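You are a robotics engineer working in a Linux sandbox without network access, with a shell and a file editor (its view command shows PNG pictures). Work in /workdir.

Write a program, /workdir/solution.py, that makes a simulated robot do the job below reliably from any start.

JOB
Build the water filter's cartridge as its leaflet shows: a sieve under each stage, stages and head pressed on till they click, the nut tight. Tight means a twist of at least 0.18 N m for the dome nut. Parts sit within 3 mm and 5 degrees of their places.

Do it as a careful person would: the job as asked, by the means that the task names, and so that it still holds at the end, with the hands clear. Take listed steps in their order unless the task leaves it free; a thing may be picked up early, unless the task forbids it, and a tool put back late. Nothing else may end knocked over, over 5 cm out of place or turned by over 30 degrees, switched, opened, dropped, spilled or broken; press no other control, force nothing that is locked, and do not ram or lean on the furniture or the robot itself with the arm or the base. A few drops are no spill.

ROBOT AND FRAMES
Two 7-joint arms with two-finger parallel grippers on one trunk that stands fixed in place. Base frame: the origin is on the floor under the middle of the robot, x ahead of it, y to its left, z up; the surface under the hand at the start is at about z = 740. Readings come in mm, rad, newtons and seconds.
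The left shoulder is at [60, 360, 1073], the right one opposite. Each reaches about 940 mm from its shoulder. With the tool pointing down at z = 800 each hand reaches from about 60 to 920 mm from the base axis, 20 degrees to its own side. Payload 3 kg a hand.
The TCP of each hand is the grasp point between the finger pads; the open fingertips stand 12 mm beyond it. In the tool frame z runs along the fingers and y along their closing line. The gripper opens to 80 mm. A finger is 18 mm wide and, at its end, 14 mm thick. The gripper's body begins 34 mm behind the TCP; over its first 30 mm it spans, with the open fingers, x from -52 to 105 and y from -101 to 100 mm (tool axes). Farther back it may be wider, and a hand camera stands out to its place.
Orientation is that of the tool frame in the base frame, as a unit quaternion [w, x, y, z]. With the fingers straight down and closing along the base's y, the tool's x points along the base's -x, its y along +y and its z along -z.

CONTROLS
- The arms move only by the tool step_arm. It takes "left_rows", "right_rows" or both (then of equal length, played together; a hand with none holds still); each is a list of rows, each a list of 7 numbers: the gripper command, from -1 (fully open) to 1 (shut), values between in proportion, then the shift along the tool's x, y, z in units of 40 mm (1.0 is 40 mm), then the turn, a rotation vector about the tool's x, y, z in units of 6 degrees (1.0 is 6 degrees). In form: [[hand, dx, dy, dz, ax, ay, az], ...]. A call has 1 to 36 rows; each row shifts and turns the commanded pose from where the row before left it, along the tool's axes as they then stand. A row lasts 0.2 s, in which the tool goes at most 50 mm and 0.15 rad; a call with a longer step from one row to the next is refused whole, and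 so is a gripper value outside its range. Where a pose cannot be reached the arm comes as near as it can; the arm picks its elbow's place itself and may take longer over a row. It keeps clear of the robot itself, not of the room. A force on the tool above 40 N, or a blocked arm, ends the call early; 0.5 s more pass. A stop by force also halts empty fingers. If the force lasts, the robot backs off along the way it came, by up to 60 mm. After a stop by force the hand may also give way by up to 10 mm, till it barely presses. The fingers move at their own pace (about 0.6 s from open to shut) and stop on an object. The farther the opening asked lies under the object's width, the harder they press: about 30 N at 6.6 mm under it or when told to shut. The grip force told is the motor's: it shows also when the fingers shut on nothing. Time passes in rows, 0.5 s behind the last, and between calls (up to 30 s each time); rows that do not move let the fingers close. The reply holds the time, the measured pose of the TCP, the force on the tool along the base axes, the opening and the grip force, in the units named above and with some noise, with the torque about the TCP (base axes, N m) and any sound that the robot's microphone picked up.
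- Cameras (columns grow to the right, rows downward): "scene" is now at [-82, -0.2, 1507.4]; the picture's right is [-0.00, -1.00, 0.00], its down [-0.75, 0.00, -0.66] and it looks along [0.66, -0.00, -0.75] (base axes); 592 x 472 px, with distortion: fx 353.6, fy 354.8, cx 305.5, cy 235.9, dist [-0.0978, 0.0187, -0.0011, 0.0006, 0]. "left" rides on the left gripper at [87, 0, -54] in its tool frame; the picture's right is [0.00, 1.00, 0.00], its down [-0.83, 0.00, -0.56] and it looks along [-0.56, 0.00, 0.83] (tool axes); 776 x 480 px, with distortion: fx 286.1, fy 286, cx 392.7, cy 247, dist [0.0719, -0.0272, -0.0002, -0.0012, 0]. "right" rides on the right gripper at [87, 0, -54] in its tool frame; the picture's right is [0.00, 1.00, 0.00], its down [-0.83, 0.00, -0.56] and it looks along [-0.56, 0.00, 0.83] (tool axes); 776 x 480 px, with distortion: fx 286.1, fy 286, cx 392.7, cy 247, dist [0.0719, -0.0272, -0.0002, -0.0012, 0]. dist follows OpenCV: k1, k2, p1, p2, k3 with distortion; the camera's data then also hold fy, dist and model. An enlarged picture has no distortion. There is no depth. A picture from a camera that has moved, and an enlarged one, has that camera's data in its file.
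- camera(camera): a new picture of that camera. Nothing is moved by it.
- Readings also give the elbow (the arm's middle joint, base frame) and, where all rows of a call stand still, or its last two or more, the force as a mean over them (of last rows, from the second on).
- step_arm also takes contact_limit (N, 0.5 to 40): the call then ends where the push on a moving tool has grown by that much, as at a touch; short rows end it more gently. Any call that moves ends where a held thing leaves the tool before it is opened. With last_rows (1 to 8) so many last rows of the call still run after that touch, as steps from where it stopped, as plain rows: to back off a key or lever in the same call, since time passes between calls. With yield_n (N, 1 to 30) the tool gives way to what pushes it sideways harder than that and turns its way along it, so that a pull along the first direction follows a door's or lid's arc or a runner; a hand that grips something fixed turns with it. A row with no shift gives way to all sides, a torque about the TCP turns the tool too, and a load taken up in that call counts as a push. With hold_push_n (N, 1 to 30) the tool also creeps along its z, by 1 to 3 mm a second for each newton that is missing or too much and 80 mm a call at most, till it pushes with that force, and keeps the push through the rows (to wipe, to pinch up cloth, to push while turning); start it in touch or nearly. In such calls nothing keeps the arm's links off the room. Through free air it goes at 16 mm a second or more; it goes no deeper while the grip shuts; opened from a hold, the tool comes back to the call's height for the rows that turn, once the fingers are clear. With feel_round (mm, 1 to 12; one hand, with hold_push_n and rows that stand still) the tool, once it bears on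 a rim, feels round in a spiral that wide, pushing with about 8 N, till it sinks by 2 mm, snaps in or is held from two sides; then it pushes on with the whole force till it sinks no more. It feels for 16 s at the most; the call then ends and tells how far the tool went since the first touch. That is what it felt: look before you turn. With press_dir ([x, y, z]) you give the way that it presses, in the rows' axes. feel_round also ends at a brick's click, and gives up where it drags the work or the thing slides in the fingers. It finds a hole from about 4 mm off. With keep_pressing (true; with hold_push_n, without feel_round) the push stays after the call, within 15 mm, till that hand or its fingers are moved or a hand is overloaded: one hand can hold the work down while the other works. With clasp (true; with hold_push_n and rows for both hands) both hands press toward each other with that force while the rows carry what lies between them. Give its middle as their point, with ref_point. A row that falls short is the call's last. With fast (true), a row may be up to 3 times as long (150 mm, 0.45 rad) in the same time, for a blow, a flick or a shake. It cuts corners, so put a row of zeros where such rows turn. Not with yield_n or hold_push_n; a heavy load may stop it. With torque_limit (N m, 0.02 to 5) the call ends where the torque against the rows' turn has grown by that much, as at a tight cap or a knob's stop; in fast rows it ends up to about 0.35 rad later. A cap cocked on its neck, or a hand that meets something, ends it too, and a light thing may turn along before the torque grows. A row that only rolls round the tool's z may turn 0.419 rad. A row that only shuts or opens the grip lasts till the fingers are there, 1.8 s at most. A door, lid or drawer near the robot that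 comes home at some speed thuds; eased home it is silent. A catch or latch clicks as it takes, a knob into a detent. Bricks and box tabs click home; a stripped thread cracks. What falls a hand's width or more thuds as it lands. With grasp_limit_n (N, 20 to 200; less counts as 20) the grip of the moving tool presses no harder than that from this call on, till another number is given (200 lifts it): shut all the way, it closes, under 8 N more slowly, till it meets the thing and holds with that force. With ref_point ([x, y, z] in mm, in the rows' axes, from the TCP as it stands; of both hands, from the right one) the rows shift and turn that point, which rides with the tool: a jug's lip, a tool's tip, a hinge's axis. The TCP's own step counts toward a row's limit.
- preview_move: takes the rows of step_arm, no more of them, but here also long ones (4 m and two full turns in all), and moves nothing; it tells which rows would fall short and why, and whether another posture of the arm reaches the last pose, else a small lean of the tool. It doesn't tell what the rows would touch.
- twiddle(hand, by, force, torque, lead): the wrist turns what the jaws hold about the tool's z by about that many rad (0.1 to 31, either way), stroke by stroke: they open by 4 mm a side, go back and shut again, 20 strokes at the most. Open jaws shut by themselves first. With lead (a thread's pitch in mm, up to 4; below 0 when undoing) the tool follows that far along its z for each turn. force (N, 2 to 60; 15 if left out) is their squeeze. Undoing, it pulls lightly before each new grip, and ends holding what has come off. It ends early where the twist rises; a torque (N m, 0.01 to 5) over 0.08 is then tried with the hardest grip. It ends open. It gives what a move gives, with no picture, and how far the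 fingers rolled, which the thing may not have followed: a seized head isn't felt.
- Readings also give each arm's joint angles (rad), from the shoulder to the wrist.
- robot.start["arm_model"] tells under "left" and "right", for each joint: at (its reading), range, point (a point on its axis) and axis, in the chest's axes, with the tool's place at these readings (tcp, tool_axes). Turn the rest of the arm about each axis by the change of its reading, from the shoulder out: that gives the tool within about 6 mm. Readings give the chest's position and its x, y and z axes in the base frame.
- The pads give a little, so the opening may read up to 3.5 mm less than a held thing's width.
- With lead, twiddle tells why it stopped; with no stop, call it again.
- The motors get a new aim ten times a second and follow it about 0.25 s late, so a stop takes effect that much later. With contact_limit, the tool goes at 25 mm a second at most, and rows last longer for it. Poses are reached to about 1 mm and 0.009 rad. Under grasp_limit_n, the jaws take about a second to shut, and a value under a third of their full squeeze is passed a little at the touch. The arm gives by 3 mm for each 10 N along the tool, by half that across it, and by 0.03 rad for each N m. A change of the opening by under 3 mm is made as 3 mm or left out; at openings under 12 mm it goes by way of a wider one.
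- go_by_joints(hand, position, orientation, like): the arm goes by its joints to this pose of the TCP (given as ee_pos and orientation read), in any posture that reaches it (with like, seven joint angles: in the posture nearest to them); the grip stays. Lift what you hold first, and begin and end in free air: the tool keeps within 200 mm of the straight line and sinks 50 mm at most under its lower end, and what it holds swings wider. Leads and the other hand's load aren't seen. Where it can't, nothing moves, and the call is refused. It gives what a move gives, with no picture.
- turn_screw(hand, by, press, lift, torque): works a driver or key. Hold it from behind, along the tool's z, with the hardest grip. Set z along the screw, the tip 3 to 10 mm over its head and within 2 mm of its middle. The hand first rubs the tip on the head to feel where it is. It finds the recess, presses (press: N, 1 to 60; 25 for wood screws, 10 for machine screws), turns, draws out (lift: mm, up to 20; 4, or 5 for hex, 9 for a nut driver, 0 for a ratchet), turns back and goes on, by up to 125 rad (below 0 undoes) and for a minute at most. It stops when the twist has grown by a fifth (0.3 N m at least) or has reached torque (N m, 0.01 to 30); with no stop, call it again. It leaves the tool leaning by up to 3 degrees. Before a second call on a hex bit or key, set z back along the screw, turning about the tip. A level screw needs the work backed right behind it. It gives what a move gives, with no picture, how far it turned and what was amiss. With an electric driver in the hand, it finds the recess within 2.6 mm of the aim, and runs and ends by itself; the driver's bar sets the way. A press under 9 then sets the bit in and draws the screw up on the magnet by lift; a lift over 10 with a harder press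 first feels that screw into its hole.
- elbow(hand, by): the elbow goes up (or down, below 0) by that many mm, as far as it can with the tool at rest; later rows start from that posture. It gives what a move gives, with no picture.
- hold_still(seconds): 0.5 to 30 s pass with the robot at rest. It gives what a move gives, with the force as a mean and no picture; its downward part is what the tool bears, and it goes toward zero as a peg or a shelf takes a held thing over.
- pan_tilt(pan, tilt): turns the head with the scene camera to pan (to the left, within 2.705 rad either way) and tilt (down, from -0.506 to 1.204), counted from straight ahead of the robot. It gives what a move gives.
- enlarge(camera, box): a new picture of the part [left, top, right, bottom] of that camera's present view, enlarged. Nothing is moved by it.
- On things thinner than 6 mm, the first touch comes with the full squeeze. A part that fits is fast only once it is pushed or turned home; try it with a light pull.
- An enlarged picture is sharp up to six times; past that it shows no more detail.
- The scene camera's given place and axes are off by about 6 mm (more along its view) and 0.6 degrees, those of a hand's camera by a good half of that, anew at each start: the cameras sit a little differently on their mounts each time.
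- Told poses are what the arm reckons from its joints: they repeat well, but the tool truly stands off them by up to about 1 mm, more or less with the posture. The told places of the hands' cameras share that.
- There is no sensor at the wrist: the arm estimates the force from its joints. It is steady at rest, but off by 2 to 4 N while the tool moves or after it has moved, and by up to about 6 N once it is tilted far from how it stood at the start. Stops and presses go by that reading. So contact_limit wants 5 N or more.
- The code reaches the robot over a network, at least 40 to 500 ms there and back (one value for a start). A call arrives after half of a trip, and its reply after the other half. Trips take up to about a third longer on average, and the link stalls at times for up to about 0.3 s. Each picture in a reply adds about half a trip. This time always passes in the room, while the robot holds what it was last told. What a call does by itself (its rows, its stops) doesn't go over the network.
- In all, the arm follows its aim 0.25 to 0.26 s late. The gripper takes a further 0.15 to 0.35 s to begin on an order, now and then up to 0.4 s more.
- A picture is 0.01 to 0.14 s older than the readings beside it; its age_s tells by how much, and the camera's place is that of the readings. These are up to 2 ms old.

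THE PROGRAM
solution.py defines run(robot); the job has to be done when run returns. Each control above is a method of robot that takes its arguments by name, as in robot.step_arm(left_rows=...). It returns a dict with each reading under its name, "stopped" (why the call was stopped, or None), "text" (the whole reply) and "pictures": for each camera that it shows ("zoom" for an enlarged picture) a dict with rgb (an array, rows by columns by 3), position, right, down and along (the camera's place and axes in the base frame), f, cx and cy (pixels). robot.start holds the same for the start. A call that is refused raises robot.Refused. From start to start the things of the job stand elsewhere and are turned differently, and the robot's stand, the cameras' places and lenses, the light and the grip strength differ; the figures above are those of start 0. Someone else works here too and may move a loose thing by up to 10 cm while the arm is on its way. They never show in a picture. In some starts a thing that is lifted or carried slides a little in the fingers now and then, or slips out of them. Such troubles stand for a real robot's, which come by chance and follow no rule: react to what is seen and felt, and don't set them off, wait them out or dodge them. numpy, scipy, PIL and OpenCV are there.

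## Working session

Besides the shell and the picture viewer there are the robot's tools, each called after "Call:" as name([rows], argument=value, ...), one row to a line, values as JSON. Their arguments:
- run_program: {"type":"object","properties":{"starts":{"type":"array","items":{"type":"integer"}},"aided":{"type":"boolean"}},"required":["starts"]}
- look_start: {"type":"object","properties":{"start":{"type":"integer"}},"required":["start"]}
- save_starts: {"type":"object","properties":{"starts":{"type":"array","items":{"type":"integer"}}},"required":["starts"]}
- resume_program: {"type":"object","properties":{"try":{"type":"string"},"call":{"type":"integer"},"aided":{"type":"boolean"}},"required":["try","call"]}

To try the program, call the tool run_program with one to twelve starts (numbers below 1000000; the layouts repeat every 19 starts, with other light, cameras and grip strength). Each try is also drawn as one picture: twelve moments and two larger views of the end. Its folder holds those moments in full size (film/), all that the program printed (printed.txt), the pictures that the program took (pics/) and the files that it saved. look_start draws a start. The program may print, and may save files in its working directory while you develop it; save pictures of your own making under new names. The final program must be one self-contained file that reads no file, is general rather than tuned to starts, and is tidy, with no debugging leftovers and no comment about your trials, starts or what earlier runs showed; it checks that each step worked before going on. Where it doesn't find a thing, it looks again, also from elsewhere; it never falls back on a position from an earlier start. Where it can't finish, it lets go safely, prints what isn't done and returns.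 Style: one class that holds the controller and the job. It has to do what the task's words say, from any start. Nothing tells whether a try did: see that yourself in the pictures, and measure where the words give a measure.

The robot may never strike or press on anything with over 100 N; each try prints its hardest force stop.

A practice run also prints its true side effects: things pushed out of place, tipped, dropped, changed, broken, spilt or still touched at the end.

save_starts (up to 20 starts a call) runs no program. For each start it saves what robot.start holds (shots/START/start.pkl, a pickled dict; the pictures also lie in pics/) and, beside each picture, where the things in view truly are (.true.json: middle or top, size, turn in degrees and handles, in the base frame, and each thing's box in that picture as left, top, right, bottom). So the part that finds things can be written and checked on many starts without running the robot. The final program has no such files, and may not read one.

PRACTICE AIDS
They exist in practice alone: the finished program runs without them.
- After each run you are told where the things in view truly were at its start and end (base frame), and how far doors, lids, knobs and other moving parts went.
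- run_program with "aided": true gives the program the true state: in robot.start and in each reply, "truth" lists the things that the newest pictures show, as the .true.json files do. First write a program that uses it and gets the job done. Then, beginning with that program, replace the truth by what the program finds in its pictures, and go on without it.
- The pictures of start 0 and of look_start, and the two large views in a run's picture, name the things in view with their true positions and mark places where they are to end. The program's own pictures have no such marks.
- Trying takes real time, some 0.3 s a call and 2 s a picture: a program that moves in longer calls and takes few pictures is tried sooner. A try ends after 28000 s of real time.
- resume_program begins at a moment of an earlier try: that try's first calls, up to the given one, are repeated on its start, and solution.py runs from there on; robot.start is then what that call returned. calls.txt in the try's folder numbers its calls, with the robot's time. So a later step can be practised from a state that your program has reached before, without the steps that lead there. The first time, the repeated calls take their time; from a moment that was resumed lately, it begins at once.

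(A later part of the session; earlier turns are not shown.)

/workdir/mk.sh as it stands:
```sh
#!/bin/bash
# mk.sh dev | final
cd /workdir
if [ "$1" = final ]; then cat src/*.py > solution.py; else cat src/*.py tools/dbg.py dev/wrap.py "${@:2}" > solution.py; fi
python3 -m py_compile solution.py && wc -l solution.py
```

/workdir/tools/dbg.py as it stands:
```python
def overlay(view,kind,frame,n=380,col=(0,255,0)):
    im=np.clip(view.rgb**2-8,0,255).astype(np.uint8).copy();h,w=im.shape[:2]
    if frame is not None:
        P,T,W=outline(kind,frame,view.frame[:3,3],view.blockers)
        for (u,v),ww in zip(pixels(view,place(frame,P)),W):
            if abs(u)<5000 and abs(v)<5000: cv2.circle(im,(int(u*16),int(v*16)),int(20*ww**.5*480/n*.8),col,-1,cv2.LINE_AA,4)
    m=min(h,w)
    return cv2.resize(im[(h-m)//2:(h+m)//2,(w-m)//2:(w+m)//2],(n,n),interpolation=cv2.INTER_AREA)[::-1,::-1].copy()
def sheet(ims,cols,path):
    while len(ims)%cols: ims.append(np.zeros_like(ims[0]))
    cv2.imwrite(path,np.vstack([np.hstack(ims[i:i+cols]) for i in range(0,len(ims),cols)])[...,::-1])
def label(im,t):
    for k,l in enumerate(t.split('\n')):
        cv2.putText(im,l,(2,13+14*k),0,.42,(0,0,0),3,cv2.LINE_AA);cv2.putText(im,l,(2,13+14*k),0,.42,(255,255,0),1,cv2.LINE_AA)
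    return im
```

Call:
run_program(starts=[95,98,99,102,103,104,105,112,97,113,109,108])

```text
start 95: the program ran to its end; ended at 852 s after 412 calls; force stops 0; side effects: none; picture: runs/027_start95/film.png
truly, at the start (base frame, mm): sieve disc middle [528.0, 190.0, 758.0], turned 51.0 degrees; sieve disc middle [621.0, 235.0, 758.0], turned -84.0 degrees; sieve disc middle [418.0, 145.0, 747.0], turned -149.0 degrees; sieve disc middle [505.0, 289.0, 758.0], turned 154.0 degrees; rubber seal middle [584.0, -116.0, 762.0], turned -84.0 degrees; ceramic dome middle [676.0, -250.0, 774.0], turned -112.0 degrees; clay bead stage middle [759.0, -339.0, 763.0], turned -152.0 degrees; sand stage middle [783.0, 19.0, 775.0], turned 25.0 degrees; zeolite stage middle [737.0, -131.0, 775.0], turned 155.0 degrees; carbon stage middle [642.0, 329.0, 775.0], turned -109.0 degrees; cartridge head middle [670.0, -146.0, 772.0], turned 9.0 degrees; dome nut middle [557.0, -257.0, 762.0], turned 100.0 degrees; mineral stone cage middle [654.0, 27.0, 784.0], turned -84.0 degrees; filter parts board middle [654.0, 27.0, 750.0], turned -84.0 degrees; filter cartridge leaflet middle [950.0, -167.0, 873.0], turned -84.0 degrees
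truly, at the end (base frame, mm): sieve disc middle [661.0, 30.0, 808.0], turned 36.0 degrees; sieve disc middle [660.0, 31.0, 844.0], turned -55.0 degrees; sieve disc middle [661.0, 30.0, 879.0], turned -151.0 degrees; sieve disc middle [660.0, 30.0, 914.0], turned 136.0 degrees; rubber seal middle [660.0, 31.0, 974.0], turned -85.0 degrees; ceramic dome middle [660.0, 31.0, 999.0], turned -100.0 degrees; clay bead stage middle [660.0, 30.0, 829.0], turned -119.0 degrees; sand stage middle [660.0, 30.0, 864.0], turned -94.0 degrees; zeolite stage middle [660.0, 30.0, 899.0], turned 170.0 degrees; carbon stage middle [660.0, 30.0, 934.0], turned -143.0 degrees; cartridge head middle [660.0, 30.0, 988.0], turned 156.0 degrees; dome nut middle [660.0, 30.0, 1032.0], turned 100.0 degrees
The cartridge is built.

start 98: the program ran to its end; ended at 862 s after 439 calls; force stops 0; side effects: none; picture: runs/027_start98/film.png
truly, at the start (base frame, mm): sieve disc middle [640.0, 162.0, 758.0], turned -87.0 degrees; sieve disc middle [643.0, 238.0, 758.0], turned -176.0 degrees; sieve disc middle [500.0, 190.0, 757.0], turned -119.0 degrees; sieve disc middle [599.0, 335.0, 758.0], turned -33.0 degrees; rubber seal middle [572.0, -101.0, 762.0], turned -87.0 degrees; ceramic dome middle [646.0, -188.0, 774.0], turned -87.0 degrees; clay bead stage middle [728.0, -334.0, 763.0], turned 122.0 degrees; sand stage middle [776.0, -79.0, 775.0], turned -4.0 degrees; zeolite stage middle [632.0, -279.0, 775.0], turned -5.0 degrees; carbon stage middle [733.0, 155.0, 775.0], turned -91.0 degrees; cartridge head middle [482.0, -165.0, 760.0], turned 6.0 degrees; dome nut middle [744.0, -155.0, 762.0], turned -134.0 degrees; mineral stone cage middle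 [651.0, 38.0, 784.0], turned -87.0 degrees; syrup stand leaflet middle [915.0, 275.0, 873.0], turned -87.0 degrees; filter parts board middle [651.0, 38.0, 750.0], turned -87.0 degrees; filter cartridge leaflet middle [934.0, -175.0, 873.0], turned -87.0 degrees
truly, at the end (base frame, mm): sieve disc middle [654.0, 42.0, 844.0], turned -67.0 degrees; sieve disc middle [653.0, 41.0, 808.0], turned 170.0 degrees; sieve disc middle [653.0, 42.0, 879.0], turned 26.0 degrees; sieve disc middle [654.0, 42.0, 914.0], turned -62.0 degrees; rubber seal middle [654.0, 42.0, 974.0], turned -125.0 degrees; ceramic dome middle [654.0, 42.0, 999.0], turned -69.0 degrees; clay bead stage middle [653.0, 42.0, 829.0], turned 155.0 degrees; sand stage middle [653.0, 42.0, 864.0], turned 15.0 degrees; zeolite stage middle [653.0, 42.0, 899.0], turned -2.0 degrees; carbon stage middle [653.0, 42.0, 934.0], turned -120.0 degrees; cartridge head middle [653.0, 42.0, 988.0], turned 60.0 degrees; dome nut middle [653.0, 42.0, 1032.0], turned -49.0 degrees
Setback: the sieve does not sit in its place.
The cartridge is built.

start 99: the program ran to its end; ended at 853 s after 458 calls; force stops 0; side effects: none; picture: runs/027_start99/film.png
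truly, at the start (base frame, mm): sieve disc middle [650.0, 61.0, 758.0], turned -94.0 degrees; sieve disc middle [652.0, 146.0, 758.0], turned -94.0 degrees; sieve disc middle [397.0, 16.0, 747.0], turned -171.0 degrees; sieve disc middle [543.0, 201.0, 758.0], turned 153.0 degrees; rubber seal middle [550.0, -192.0, 762.0], turned -94.0 degrees; ceramic dome middle [728.0, -444.0, 762.0], turned -82.0 degrees; clay bead stage middle [591.0, -352.0, 775.0], turned -49.0 degrees; sand stage middle [779.0, -34.0, 775.0], turned -2.0 degrees; zeolite stage middle [723.0, -198.0, 775.0], turned -143.0 degrees; carbon stage middle [735.0, 139.0, 775.0], turned -100.0 degrees; cartridge head middle [389.0, -287.0, 760.0], turned 76.0 degrees; dome nut middle [456.0, -288.0, 748.0], turned -138.0 degrees; mineral stone cage middle [646.0, -64.0, 784.0], turned -94.0 degrees; filter parts board middle [646.0, -64.0, 750.0], turned -94.0 degrees; filter cartridge leaflet middle [896.0, -334.0, 873.0], turned -96.0 degrees
truly, at the end (base frame, mm): sieve disc middle [651.0, -64.0, 808.0], turned -41.0 degrees; sieve disc middle [651.0, -63.0, 844.0], turned 34.0 degrees; sieve disc middle [652.0, -62.0, 879.0], turned 170.0 degrees; sieve disc middle [651.0, -62.0, 914.0], turned 131.0 degrees; rubber seal middle [652.0, -63.0, 974.0], turned -89.0 degrees; ceramic dome middle [651.0, -63.0, 999.0], turned -54.0 degrees; clay bead stage middle [652.0, -63.0, 829.0], turned -23.0 degrees; sand stage middle [652.0, -63.0, 864.0], turned 54.0 degrees; zeolite stage middle [652.0, -63.0, 899.0], turned -117.0 degrees; carbon stage middle [652.0, -63.0, 934.0], turned -122.0 degrees; cartridge head middle [652.0, -63.0, 988.0], turned 160.0 degrees; dome nut middle [652.0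, -63.0, 1032.0], turned -80.0 degrees
Setback: the right camera's pictures of the cage do not agree.
The cartridge is built.

start 102: the program ran to its end; ended at 910 s after 447 calls; force stops 1, the hardest at 40 N; side effects: none; picture: runs/027_start102/film.png
truly, at the start (base frame, mm): sieve disc middle [524.0, 148.0, 758.0], turned -13.0 degrees; sieve disc middle [622.0, 167.0, 758.0], turned -85.0 degrees; sieve disc middle [430.0, -194.0, 747.0], turned -108.0 degrees; sieve disc middle [700.0, 359.0, 747.0], turned 158.0 degrees; rubber seal middle [579.0, -183.0, 762.0], turned -85.0 degrees; ceramic dome middle [659.0, -399.0, 770.0], turned 146.0 degrees; clay bead stage middle [810.0, -310.0, 775.0], turned 94.0 degrees; sand stage middle [762.0, 133.0, 775.0], turned -54.0 degrees; zeolite stage middle [774.0, -103.0, 775.0], turned -150.0 degrees; carbon stage middle [732.0, 246.0, 775.0], turned 42.0 degrees; cartridge head middle [663.0, -165.0, 793.0], turned -85.0 degrees; dome nut middle [717.0, -257.0, 762.0], turned 149.0 degrees; mineral stone cage middle [651.0, -41.0, 784.0], turned -85.0 degrees; filter parts board middle [651.0, -41.0, 750.0], turned -85.0 degrees; syrup stand leaflet middle [903.0, 208.0, 873.0], turned -85.0 degrees
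truly, at the end (base frame, mm): sieve disc middle [652.0, -42.0, 844.0], turned -19.0 degrees; sieve disc middle [651.0, -42.0, 808.0], turned -105.0 degrees; sieve disc middle [652.0, -43.0, 914.0], turned 65.0 degrees; rubber seal middle [652.0, -41.0, 974.0], turned -76.0 degrees; ceramic dome middle [652.0, -43.0, 999.0], turned -111.0 degrees; clay bead stage middle [652.0, -42.0, 829.0], turned 122.0 degrees; sand stage middle [652.0, -42.0, 864.0], turned -118.0 degrees; zeolite stage middle [652.0, -42.0, 899.0], turned -138.0 degrees; carbon stage middle [652.0, -42.0, 934.0], turned 19.0 degrees; cartridge head middle [652.0, -42.0, 988.0], turned -109.0 degrees; dome nut middle [652.0, -42.0, 1032.0], turned -62.0 degrees
Setback: the sand stage left the hand.
Setback: the fingers did not close on the sieve.
The cartridge is built.

start 103: the program ran to its end; ended at 827 s after 412 calls; force stops 0; side effects: none; picture: runs/027_start103/film.png
truly, at the start (base frame, mm): sieve disc middle [465.0, 169.0, 747.0], turned 46.0 degrees; sieve disc middle [585.0, 228.0, 758.0], turned -153.0 degrees; sieve disc middle [659.0, 206.0, 758.0], turned 102.0 degrees; sieve disc middle [606.0, 438.0, 747.0], turned -37.0 degrees; rubber seal middle [596.0, -78.0, 762.0], turned -86.0 degrees; ceramic dome middle [575.0, -206.0, 774.0], turned 7.0 degrees; clay bead stage middle [779.0, -234.0, 775.0], turned -144.0 degrees; sand stage middle [613.0, 329.0, 775.0], turned -139.0 degrees; zeolite stage middle [790.0, 3.0, 775.0], turned -72.0 degrees; carbon stage middle [737.0, 400.0, 775.0], turned -71.0 degrees; cartridge head middle [681.0, -62.0, 793.0], turned -86.0 degrees; dome nut middle [816.0, -136.0, 762.0], turned -171.0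 degrees
truly, at the end (base frame, mm): sieve disc middle [676.0, 62.0, 879.0], turned 51.0 degrees; sieve disc middle [676.0, 63.0, 844.0], turned 152.0 degrees; sieve disc middle [676.0, 64.0, 808.0], turned 121.0 degrees; sieve disc middle [676.0, 63.0, 914.0], turned -78.0 degrees; rubber seal middle [677.0, 63.0, 974.0], turned -81.0 degrees; ceramic dome middle [677.0, 63.0, 999.0], turned 25.0 degrees; clay bead stage middle [676.0, 63.0, 829.0], turned -124.0 degrees; sand stage middle [676.0, 63.0, 864.0], turned -165.0 degrees; zeolite stage middle [676.0, 63.0, 899.0], turned -64.0 degrees; carbon stage middle [676.0, 63.0, 934.0], turned -98.0 degrees; cartridge head middle [676.0, 63.0, 988.0], turned -73.0 degrees; dome nut middle [676.0, 63.0, 1032.0], turned -48.0 degrees
The cartridge is built.

start 104: the program ran to its end; ended at 772 s after 420 calls; force stops 0; side effects: none; picture: runs/027_start104/film.png
truly, at the start (base frame, mm): sieve disc middle [416.0, -8.0, 747.0], turned 26.0 degrees; sieve disc middle [726.0, 70.0, 758.0], turned 23.0 degrees; sieve disc middle [592.0, 37.0, 758.0], turned -68.0 degrees; sieve disc middle [714.0, 187.0, 758.0], turned 21.0 degrees; rubber seal middle [598.0, -260.0, 762.0], turned -95.0 degrees; ceramic dome middle [564.0, -356.0, 774.0], turned 148.0 degrees; clay bead stage middle [766.0, -510.0, 763.0], turned -24.0 degrees; sand stage middle [812.0, -137.0, 775.0], turned 131.0 degrees; zeolite stage middle [783.0, -260.0, 775.0], turned 126.0 degrees; carbon stage middle [760.0, -24.0, 775.0], turned 65.0 degrees; cartridge head middle [683.0, -257.0, 793.0], turned -95.0 degrees; dome nut middle [767.0, -345.0, 762.0], turned 110.0 degrees; mineral stone cage middle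 [694.0, -133.0, 784.0], turned -95.0 degrees; filter parts board middle [694.0, -133.0, 750.0], turned -95.0 degrees
truly, at the end (base frame, mm): sieve disc middle [694.0, -135.0, 844.0], turned -32.0 degrees; sieve disc middle [694.0, -134.0, 808.0], turned -79.0 degrees; sieve disc middle [694.0, -134.0, 914.0], turned -13.0 degrees; rubber seal middle [694.0, -134.0, 974.0], turned -107.0 degrees; ceramic dome middle [694.0, -134.0, 999.0], turned 164.0 degrees; clay bead stage middle [695.0, -134.0, 829.0], turned 10.0 degrees; sand stage middle [695.0, -134.0, 864.0], turned -166.0 degrees; zeolite stage middle [695.0, -134.0, 899.0], turned 114.0 degrees; carbon stage middle [695.0, -134.0, 934.0], turned 67.0 degrees; cartridge head middle [695.0, -134.0, 988.0], turned -120.0 degrees; dome nut middle [695.0, -134.0, 1032.0], turned -78.0 degrees
The cartridge is built.

start 105: the program ran to its end; ended at 1130 s after 482 calls; force stops 0; side effects: none; picture: runs/027_start105/film.png
truly, at the start (base frame, mm): sieve disc middle [627.0, 139.0, 758.0], turned -90.0 degrees; sieve disc middle [623.0, 224.0, 758.0], turned -90.0 degrees; sieve disc middle [542.0, 169.0, 758.0], turned -90.0 degrees; sieve disc middle [748.0, 128.0, 758.0], turned 94.0 degrees; rubber seal middle [547.0, -121.0, 762.0], turned -90.0 degrees; ceramic dome middle [497.0, -219.0, 774.0], turned -161.0 degrees; clay bead stage middle [588.0, -224.0, 775.0], turned 62.0 degrees; sand stage middle [463.0, 293.0, 763.0], turned -86.0 degrees; zeolite stage middle [748.0, -62.0, 775.0], turned -48.0 degrees; carbon stage middle [595.0, 350.0, 775.0], turned 20.0 degrees; cartridge head middle [632.0, -111.0, 793.0], turned -90.0 degrees; dome nut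 middle [601.0, -366.0, 748.0], turned -10.0 degrees; filter cartridge leaflet middle [910.0, -233.0, 873.0], turned -89.0 degrees; mineral stone cage middle [632.0, 14.0, 784.0], turned -90.0 degrees; filter parts board middle [632.0, 14.0, 750.0], turned -90.0 degrees; syrup stand leaflet middle [906.0, 239.0, 873.0], turned -90.0 degrees
truly, at the end (base frame, mm): sieve disc middle [636.0, 12.0, 808.0], turned -68.0 degrees; sieve disc middle [636.0, 15.0, 914.0], turned -107.0 degrees; sieve disc middle [636.0, 13.0, 879.0], turned -107.0 degrees; sieve disc middle [636.0, 15.0, 844.0], turned 60.0 degrees; rubber seal middle [637.0, 13.0, 974.0], turned -81.0 degrees; ceramic dome middle [636.0, 14.0, 999.0], turned -145.0 degrees; clay bead stage middle [636.0, 13.0, 829.0], turned 79.0 degrees; sand stage middle [636.0, 13.0, 864.0], turned -106.0 degrees; zeolite stage middle [636.0, 13.0, 899.0], turned -16.0 degrees; carbon stage middle [636.0, 13.0, 934.0], turned -13.0 degrees; cartridge head middle [636.0, 13.0, 988.0], turned -103.0 degrees; dome nut middle [636.0, 13.0, 1032.0], turned -54.0 degrees
Setback: the seal left the hand.
The cartridge is built.

start 112: the program ran to its end; ended at 994 s after 491 calls; force stops 1, the hardest at 40 N; side effects: none; picture: runs/027_start112/film.png
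truly, at the start (base frame, mm): sieve disc middle [690.0, 77.0, 758.0], turned -86.0 degrees; sieve disc middle [679.0, 161.0, 758.0], turned -86.0 degrees; sieve disc middle [603.0, 101.0, 758.0], turned -86.0 degrees; sieve disc middle [527.0, 174.0, 753.0], turned -133.0 degrees; rubber seal middle [630.0, -188.0, 762.0], turned -86.0 degrees; ceramic dome middle [721.0, -329.0, 774.0], turned 88.0 degrees; clay bead stage middle [821.0, -372.0, 775.0], turned 89.0 degrees; sand stage middle [636.0, 305.0, 770.0], turned -106.0 degrees; zeolite stage middle [843.0, -266.0, 775.0], turned 68.0 degrees; carbon stage middle [788.0, 128.0, 775.0], turned 118.0 degrees; cartridge head middle [480.0, 93.0, 760.0], turned -178.0 degrees; dome nut middle [887.0, -192.0, 749.0], turned -94.0 degrees; mineral stone cage middle [704.0, -47.0, 784.0], turned -86.0 degrees; filter parts board middle [704.0, -47.0, 750.0], turned -86.0 degrees
truly, at the end (base frame, mm): sieve disc middle [708.0, -49.0, 808.0], turned -17.0 degrees; sieve disc middle [709.0, -48.0, 879.0], turned -104.0 degrees; sieve disc middle [708.0, -48.0, 844.0], turned -88.0 degrees; sieve disc middle [708.0, -49.0, 914.0], turned -126.0 degrees; rubber seal middle [709.0, -48.0, 974.0], turned -88.0 degrees; ceramic dome middle [708.0, -49.0, 999.0], turned 112.0 degrees; clay bead stage middle [708.0, -48.0, 829.0], turned 101.0 degrees; sand stage middle [708.0, -48.0, 864.0], turned -51.0 degrees; zeolite stage middle [708.0, -48.0, 899.0], turned 92.0 degrees; carbon stage middle [708.0, -48.0, 934.0], turned 101.0 degrees; cartridge head middle [708.0, -48.0, 988.0], turned 114.0 degrees; dome nut middle [708.0, -48.0, 1032.0], turned -51.0 degrees
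Setback: there is no clear way for the left arm.
Setback: the fingers did not close on the head.
The cartridge is built.

start 97: the program ran to its end; ended at 941 s after 446 calls; force stops 0; side effects: none; picture: runs/027_start97/film.png
truly, at the start (base frame, mm): sieve disc middle [498.0, -37.0, 747.0], turned 116.0 degrees; sieve disc middle [680.0, -9.0, 758.0], turned 101.0 degrees; sieve disc middle [579.0, -25.0, 758.0], turned -87.0 degrees; sieve disc middle [638.0, 160.0, 758.0], turned 55.0 degrees; rubber seal middle [601.0, -315.0, 762.0], turned -87.0 degrees; ceramic dome middle [682.0, -444.0, 774.0], turned 112.0 degrees; clay bead stage middle [803.0, -231.0, 775.0], turned -155.0 degrees; sand stage middle [762.0, -39.0, 775.0], turned 15.0 degrees; zeolite stage middle [818.0, -405.0, 775.0], turned -178.0 degrees; carbon stage middle [765.0, 130.0, 775.0], turned -144.0 degrees; cartridge head middle [685.0, -299.0, 793.0], turned -87.0 degrees; dome nut middle [856.0, -528.0, 748.0], turned 37.0 degrees; mineral stone cage middle [678.0, -175.0, 784.0], turned -87.0 degrees; filter parts board middle [678.0, -175.0, 750.0], turned -87.0 degrees; syrup stand leaflet middle [938.0, 66.0, 873.0], turned -87.0 degrees
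truly, at the end (base frame, mm): sieve disc middle [682.0, -174.0, 879.0], turned 94.0 degrees; sieve disc middle [682.0, -174.0, 808.0], turned -17.0 degrees; sieve disc middle [683.0, -174.0, 844.0], turned -131.0 degrees; sieve disc middle [682.0, -174.0, 914.0], turned 33.0 degrees; rubber seal middle [683.0, -174.0, 974.0], turned -100.0 degrees; ceramic dome middle [683.0, -174.0, 999.0], turned 140.0 degrees; clay bead stage middle [682.0, -174.0, 829.0], turned 57.0 degrees; sand stage middle [682.0, -174.0, 864.0], turned 0.0 degrees; zeolite stage middle [682.0, -174.0, 899.0], turned -163.0 degrees; carbon stage middle [682.0, -174.0, 934.0], turned 37.0 degrees; cartridge head middle [682.0, -174.0, 988.0], turned -121.0 degrees; dome nut middle [682.0, -174.0, 1032.0], turned 101.0 degrees
Setback: the clay stage is not where it was.
The cartridge is built.

start 113: the program ran to its end; ended at 1003 s after 457 calls; force stops 0; side effects: none; picture: runs/027_start113/film.png
truly, at the start (base frame, mm): sieve disc middle [693.0, 74.0, 758.0], turned -96.0 degrees; sieve disc middle [698.0, 159.0, 758.0], turned -96.0 degrees; sieve disc middle [612.0, 113.0, 758.0], turned -96.0 degrees; sieve disc middle [541.0, 218.0, 747.0], turned 120.0 degrees; rubber seal middle [586.0, -176.0, 762.0], turned -96.0 degrees; ceramic dome middle [580.0, -276.0, 774.0], turned -25.0 degrees; clay bead stage middle [764.0, -286.0, 775.0], turned -105.0 degrees; sand stage middle [789.0, 124.0, 775.0], turned -96.0 degrees; zeolite stage middle [760.0, -429.0, 768.0], turned 59.0 degrees; carbon stage middle [832.0, 325.0, 769.0], turned -18.0 degrees; cartridge head middle [675.0, -205.0, 772.0], turned -14.0 degrees; dome nut middle [644.0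, -405.0, 750.0], turned -21.0 degrees; mineral stone cage middle [685.0, -51.0, 784.0], turned -96.0 degrees; filter parts board middle [685.0, -51.0, 750.0], turned -96.0 degrees; filter cartridge leaflet middle [936.0, -337.0, 873.0], turned -97.0 degrees
truly, at the end (base frame, mm): sieve disc middle [689.0, -50.0, 808.0], turned -24.0 degrees; sieve disc middle [689.0, -50.0, 879.0], turned -114.0 degrees; sieve disc middle [690.0, -50.0, 844.0], turned -99.0 degrees; sieve disc middle [690.0, -51.0, 914.0], turned 117.0 degrees; rubber seal middle [690.0, -51.0, 974.0], turned -117.0 degrees; ceramic dome middle [690.0, -50.0, 999.0], turned -14.0 degrees; clay bead stage middle [690.0, -51.0, 829.0], turned -78.0 degrees; sand stage middle [690.0, -51.0, 864.0], turned -114.0 degrees; zeolite stage middle [690.0, -51.0, 899.0], turned 85.0 degrees; carbon stage middle [690.0, -51.0, 934.0], turned 30.0 degrees; cartridge head middle [690.0, -51.0, 988.0], turned -77.0 degrees; dome nut middle [690.0, -51.0, 1032.0], turned 114.0 degrees
Setback: the sieve is not where it was.
The cartridge is built.

start 109: the program ran to its end; ended at 928 s after 487 calls; force stops 0; side effects: none; picture: runs/027_start109/film.png
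truly, at the start (base frame, mm): sieve disc middle [626.0, 135.0, 758.0], turned -91.0 degrees; sieve disc middle [623.0, 220.0, 758.0], turned -91.0 degrees; sieve disc middle [378.0, 72.0, 747.0], turned -20.0 degrees; sieve disc middle [502.0, 259.0, 758.0], turned -6.0 degrees; rubber seal middle [540.0, -123.0, 762.0], turned -91.0 degrees; ceramic dome middle [595.0, -304.0, 774.0], turned 126.0 degrees; clay bead stage middle [701.0, -305.0, 775.0], turned -151.0 degrees; sand stage middle [730.0, 136.0, 775.0], turned 113.0 degrees; zeolite stage middle [740.0, -193.0, 775.0], turned 34.0 degrees; carbon stage middle [717.0, 398.0, 769.0], turned -167.0 degrees; cartridge head middle [463.0, -133.0, 765.0], turned 40.0 degrees; dome nut middle [678.0, -112.0, 762.0], turned 158.0 degrees; filter cartridge leaflet middle [897.0, -216.0, 873.0], turned -93.0 degrees; mineral stone cage middle [628.0, 10.0, 784.0], turned -91.0 degrees; filter parts board middle [628.0, 10.0, 750.0], turned -91.0 degrees; syrup stand leaflet middle [907.0, 229.0, 873.0], turned -91.0 degrees
truly, at the end (base frame, mm): sieve disc middle [632.0, 9.0, 914.0], turned -67.0 degrees; sieve disc middle [630.0, 11.0, 808.0], turned -107.0 degrees; sieve disc middle [632.0, 11.0, 879.0], turned -22.0 degrees; rubber seal middle [632.0, 11.0, 974.0], turned -95.0 degrees; ceramic dome middle [632.0, 11.0, 999.0], turned 151.0 degrees; clay bead stage middle [631.0, 10.0, 829.0], turned -118.0 degrees; sand stage middle [631.0, 10.0, 864.0], turned 97.0 degrees; zeolite stage middle [631.0, 10.0, 899.0], turned 50.0 degrees; carbon stage middle [631.0, 10.0, 934.0], turned 93.0 degrees; cartridge head middle [631.0, 10.0, 988.0], turned -78.0 degrees; dome nut middle [631.0, 10.0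, 1032.0], turned -69.0 degrees
Setback: the zeolite stage left the hand.
The cartridge is built.

start 108: the program ran to its end; ended at 892 s after 436 calls; force stops 0; side effects: none; picture: runs/027_start108/film.png
truly, at the start (base frame, mm): sieve disc middle [694.0, 134.0, 758.0], turned -96.0 degrees; sieve disc middle [697.0, 220.0, 758.0], turned -96.0 degrees; sieve disc middle [628.0, 167.0, 758.0], turned -16.0 degrees; sieve disc middle [571.0, 313.0, 757.0], turned 106.0 degrees; rubber seal middle [588.0, -116.0, 762.0], turned -96.0 degrees; ceramic dome middle [807.0, -126.0, 774.0], turned -92.0 degrees; clay bead stage middle [699.0, -357.0, 769.0], turned 60.0 degrees; sand stage middle [668.0, 401.0, 768.0], turned -177.0 degrees; zeolite stage middle [806.0, -2.0, 775.0], turned 170.0 degrees; carbon stage middle [779.0, 339.0, 775.0], turned -83.0 degrees; cartridge head middle [469.0, -116.0, 760.0], turned -175.0 degrees; dome nut middle [620.0, -276.0, 762.0], turned -75.0 degrees; mineral stone cage middle [686.0, 10.0, 784.0], turned -96.0 degrees; filter parts board middle [686.0, 10.0, 750.0], turned -96.0 degrees; filter cartridge leaflet middle [936.0, -241.0, 873.0], turned -96.0 degrees
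truly, at the end (base frame, mm): sieve disc middle [691.0, 10.0, 808.0], turned -63.0 degrees; sieve disc middle [690.0, 10.0, 879.0], turned -128.0 degrees; sieve disc middle [691.0, 11.0, 844.0], turned -31.0 degrees; sieve disc middle [690.0, 11.0, 914.0], turned -64.0 degrees; rubber seal middle [691.0, 10.0, 974.0], turned -96.0 degrees; ceramic dome middle [691.0, 10.0, 999.0], turned -47.0 degrees; clay bead stage middle [691.0, 10.0, 829.0], turned 7.0 degrees; sand stage middle [691.0, 10.0, 864.0], turned 73.0 degrees; zeolite stage middle [691.0, 10.0, 899.0], turned -160.0 degrees; carbon stage middle [691.0, 10.0, 934.0], turned -112.0 degrees; cartridge head middle [691.0, 10.0, 988.0], turned -139.0 degrees; dome nut middle [691.0, 10.0, 1032.0], turned 122.0 degrees
The cartridge is built.
```

```bash
cd /workdir; grep -n "log(\|pickle\|skip\|open(" solution.py | cut -c1-100; ls runs/027_start102; head -5 runs/027_start102/calls.txt | cut -c1-250; for s in 102 112; do echo == $s; grep -n -i "40 N\|force" runs/027_start$s/calls.txt | grep -v "as much as" | cut -c1-260 | head; done; tail -22 runs/027_start102/calls.txt | cut -c1-220
```

```text
415:    red, green, blue = np.moveaxis(2 * np.log(rgb), -1, 0)
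477:    return float(np.exp((areas @ np.log(found / (areas + 1) + .01) - 15) / (areas.sum() + 5)))
calls.txt
film
film.png
pics
printed.txt
solution.py
1 1.9 s step_arm
2 5.3 s step_arm
3 8.5 s step_arm
4 11.5 s step_arm
5 11.8 s enlarge
== 102
== 112
426 875.2 s step_arm
427 876.3 s step_arm
428 877.7 s step_arm
429 878.0 s enlarge
430 880.1 s step_arm
431 881.1 s step_arm
432 882.5 s step_arm
433 884.7 s step_arm
434 885.7 s step_arm
435 886.7 s step_arm
436 887.7 s step_arm
437 888.7 s step_arm
438 890.1 s step_arm
439 892.1 s step_arm
440 893.5 s step_arm
441 895.6 s step_arm
442 898.7 s step_arm
443 900.1 s go_by_joints
444 905.0 s step_arm
445 906.8 s hold_still
446 907.9 s step_arm
447 909.7 s hold_still
```

View /workdir/runs/027_start102/film.png

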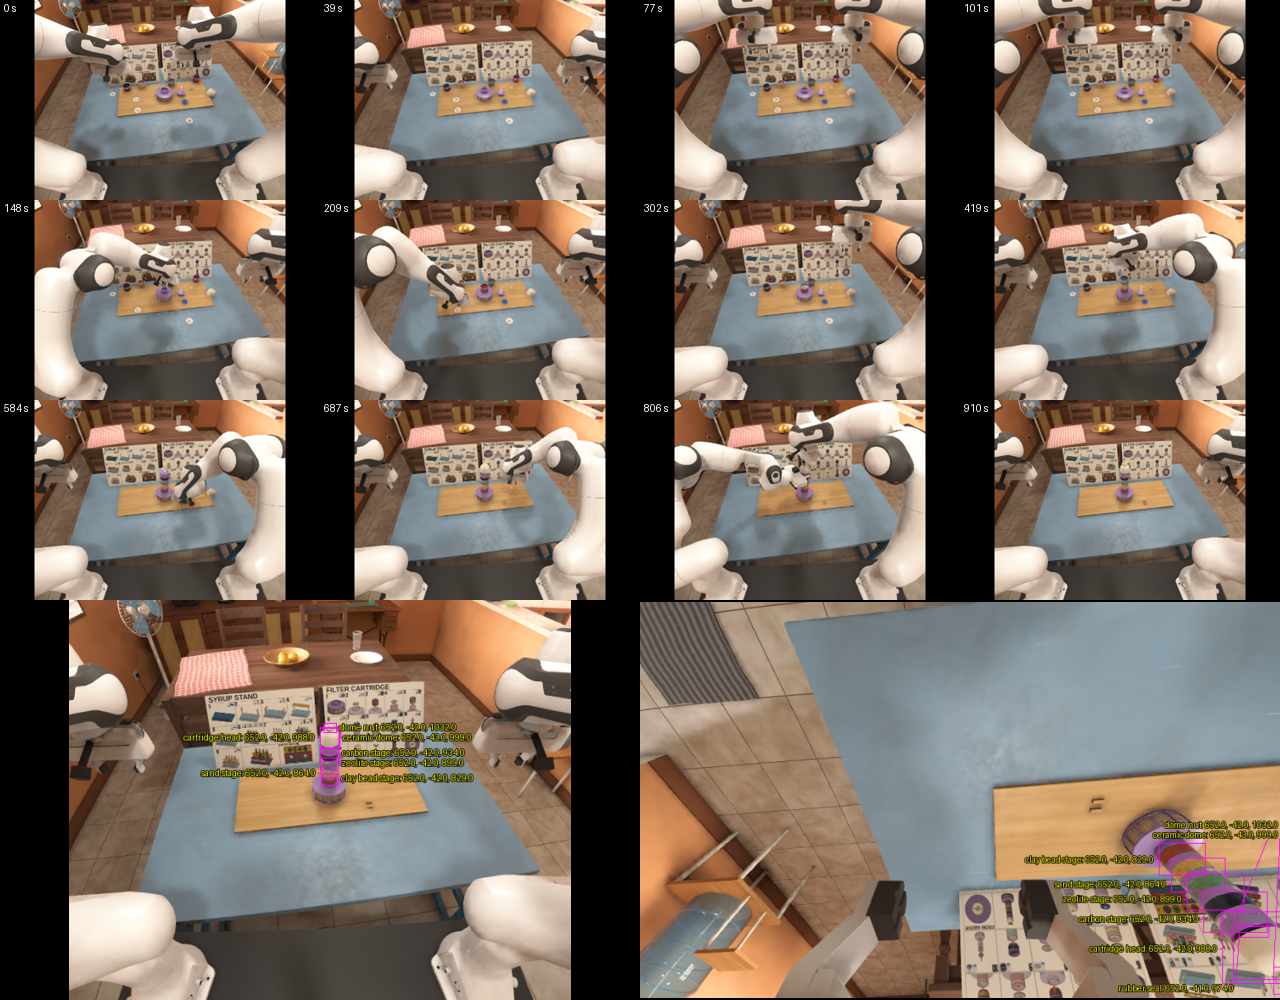

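```bash
cd /workdir && ./mk.sh dev
```

```text
1830 solution.py
```

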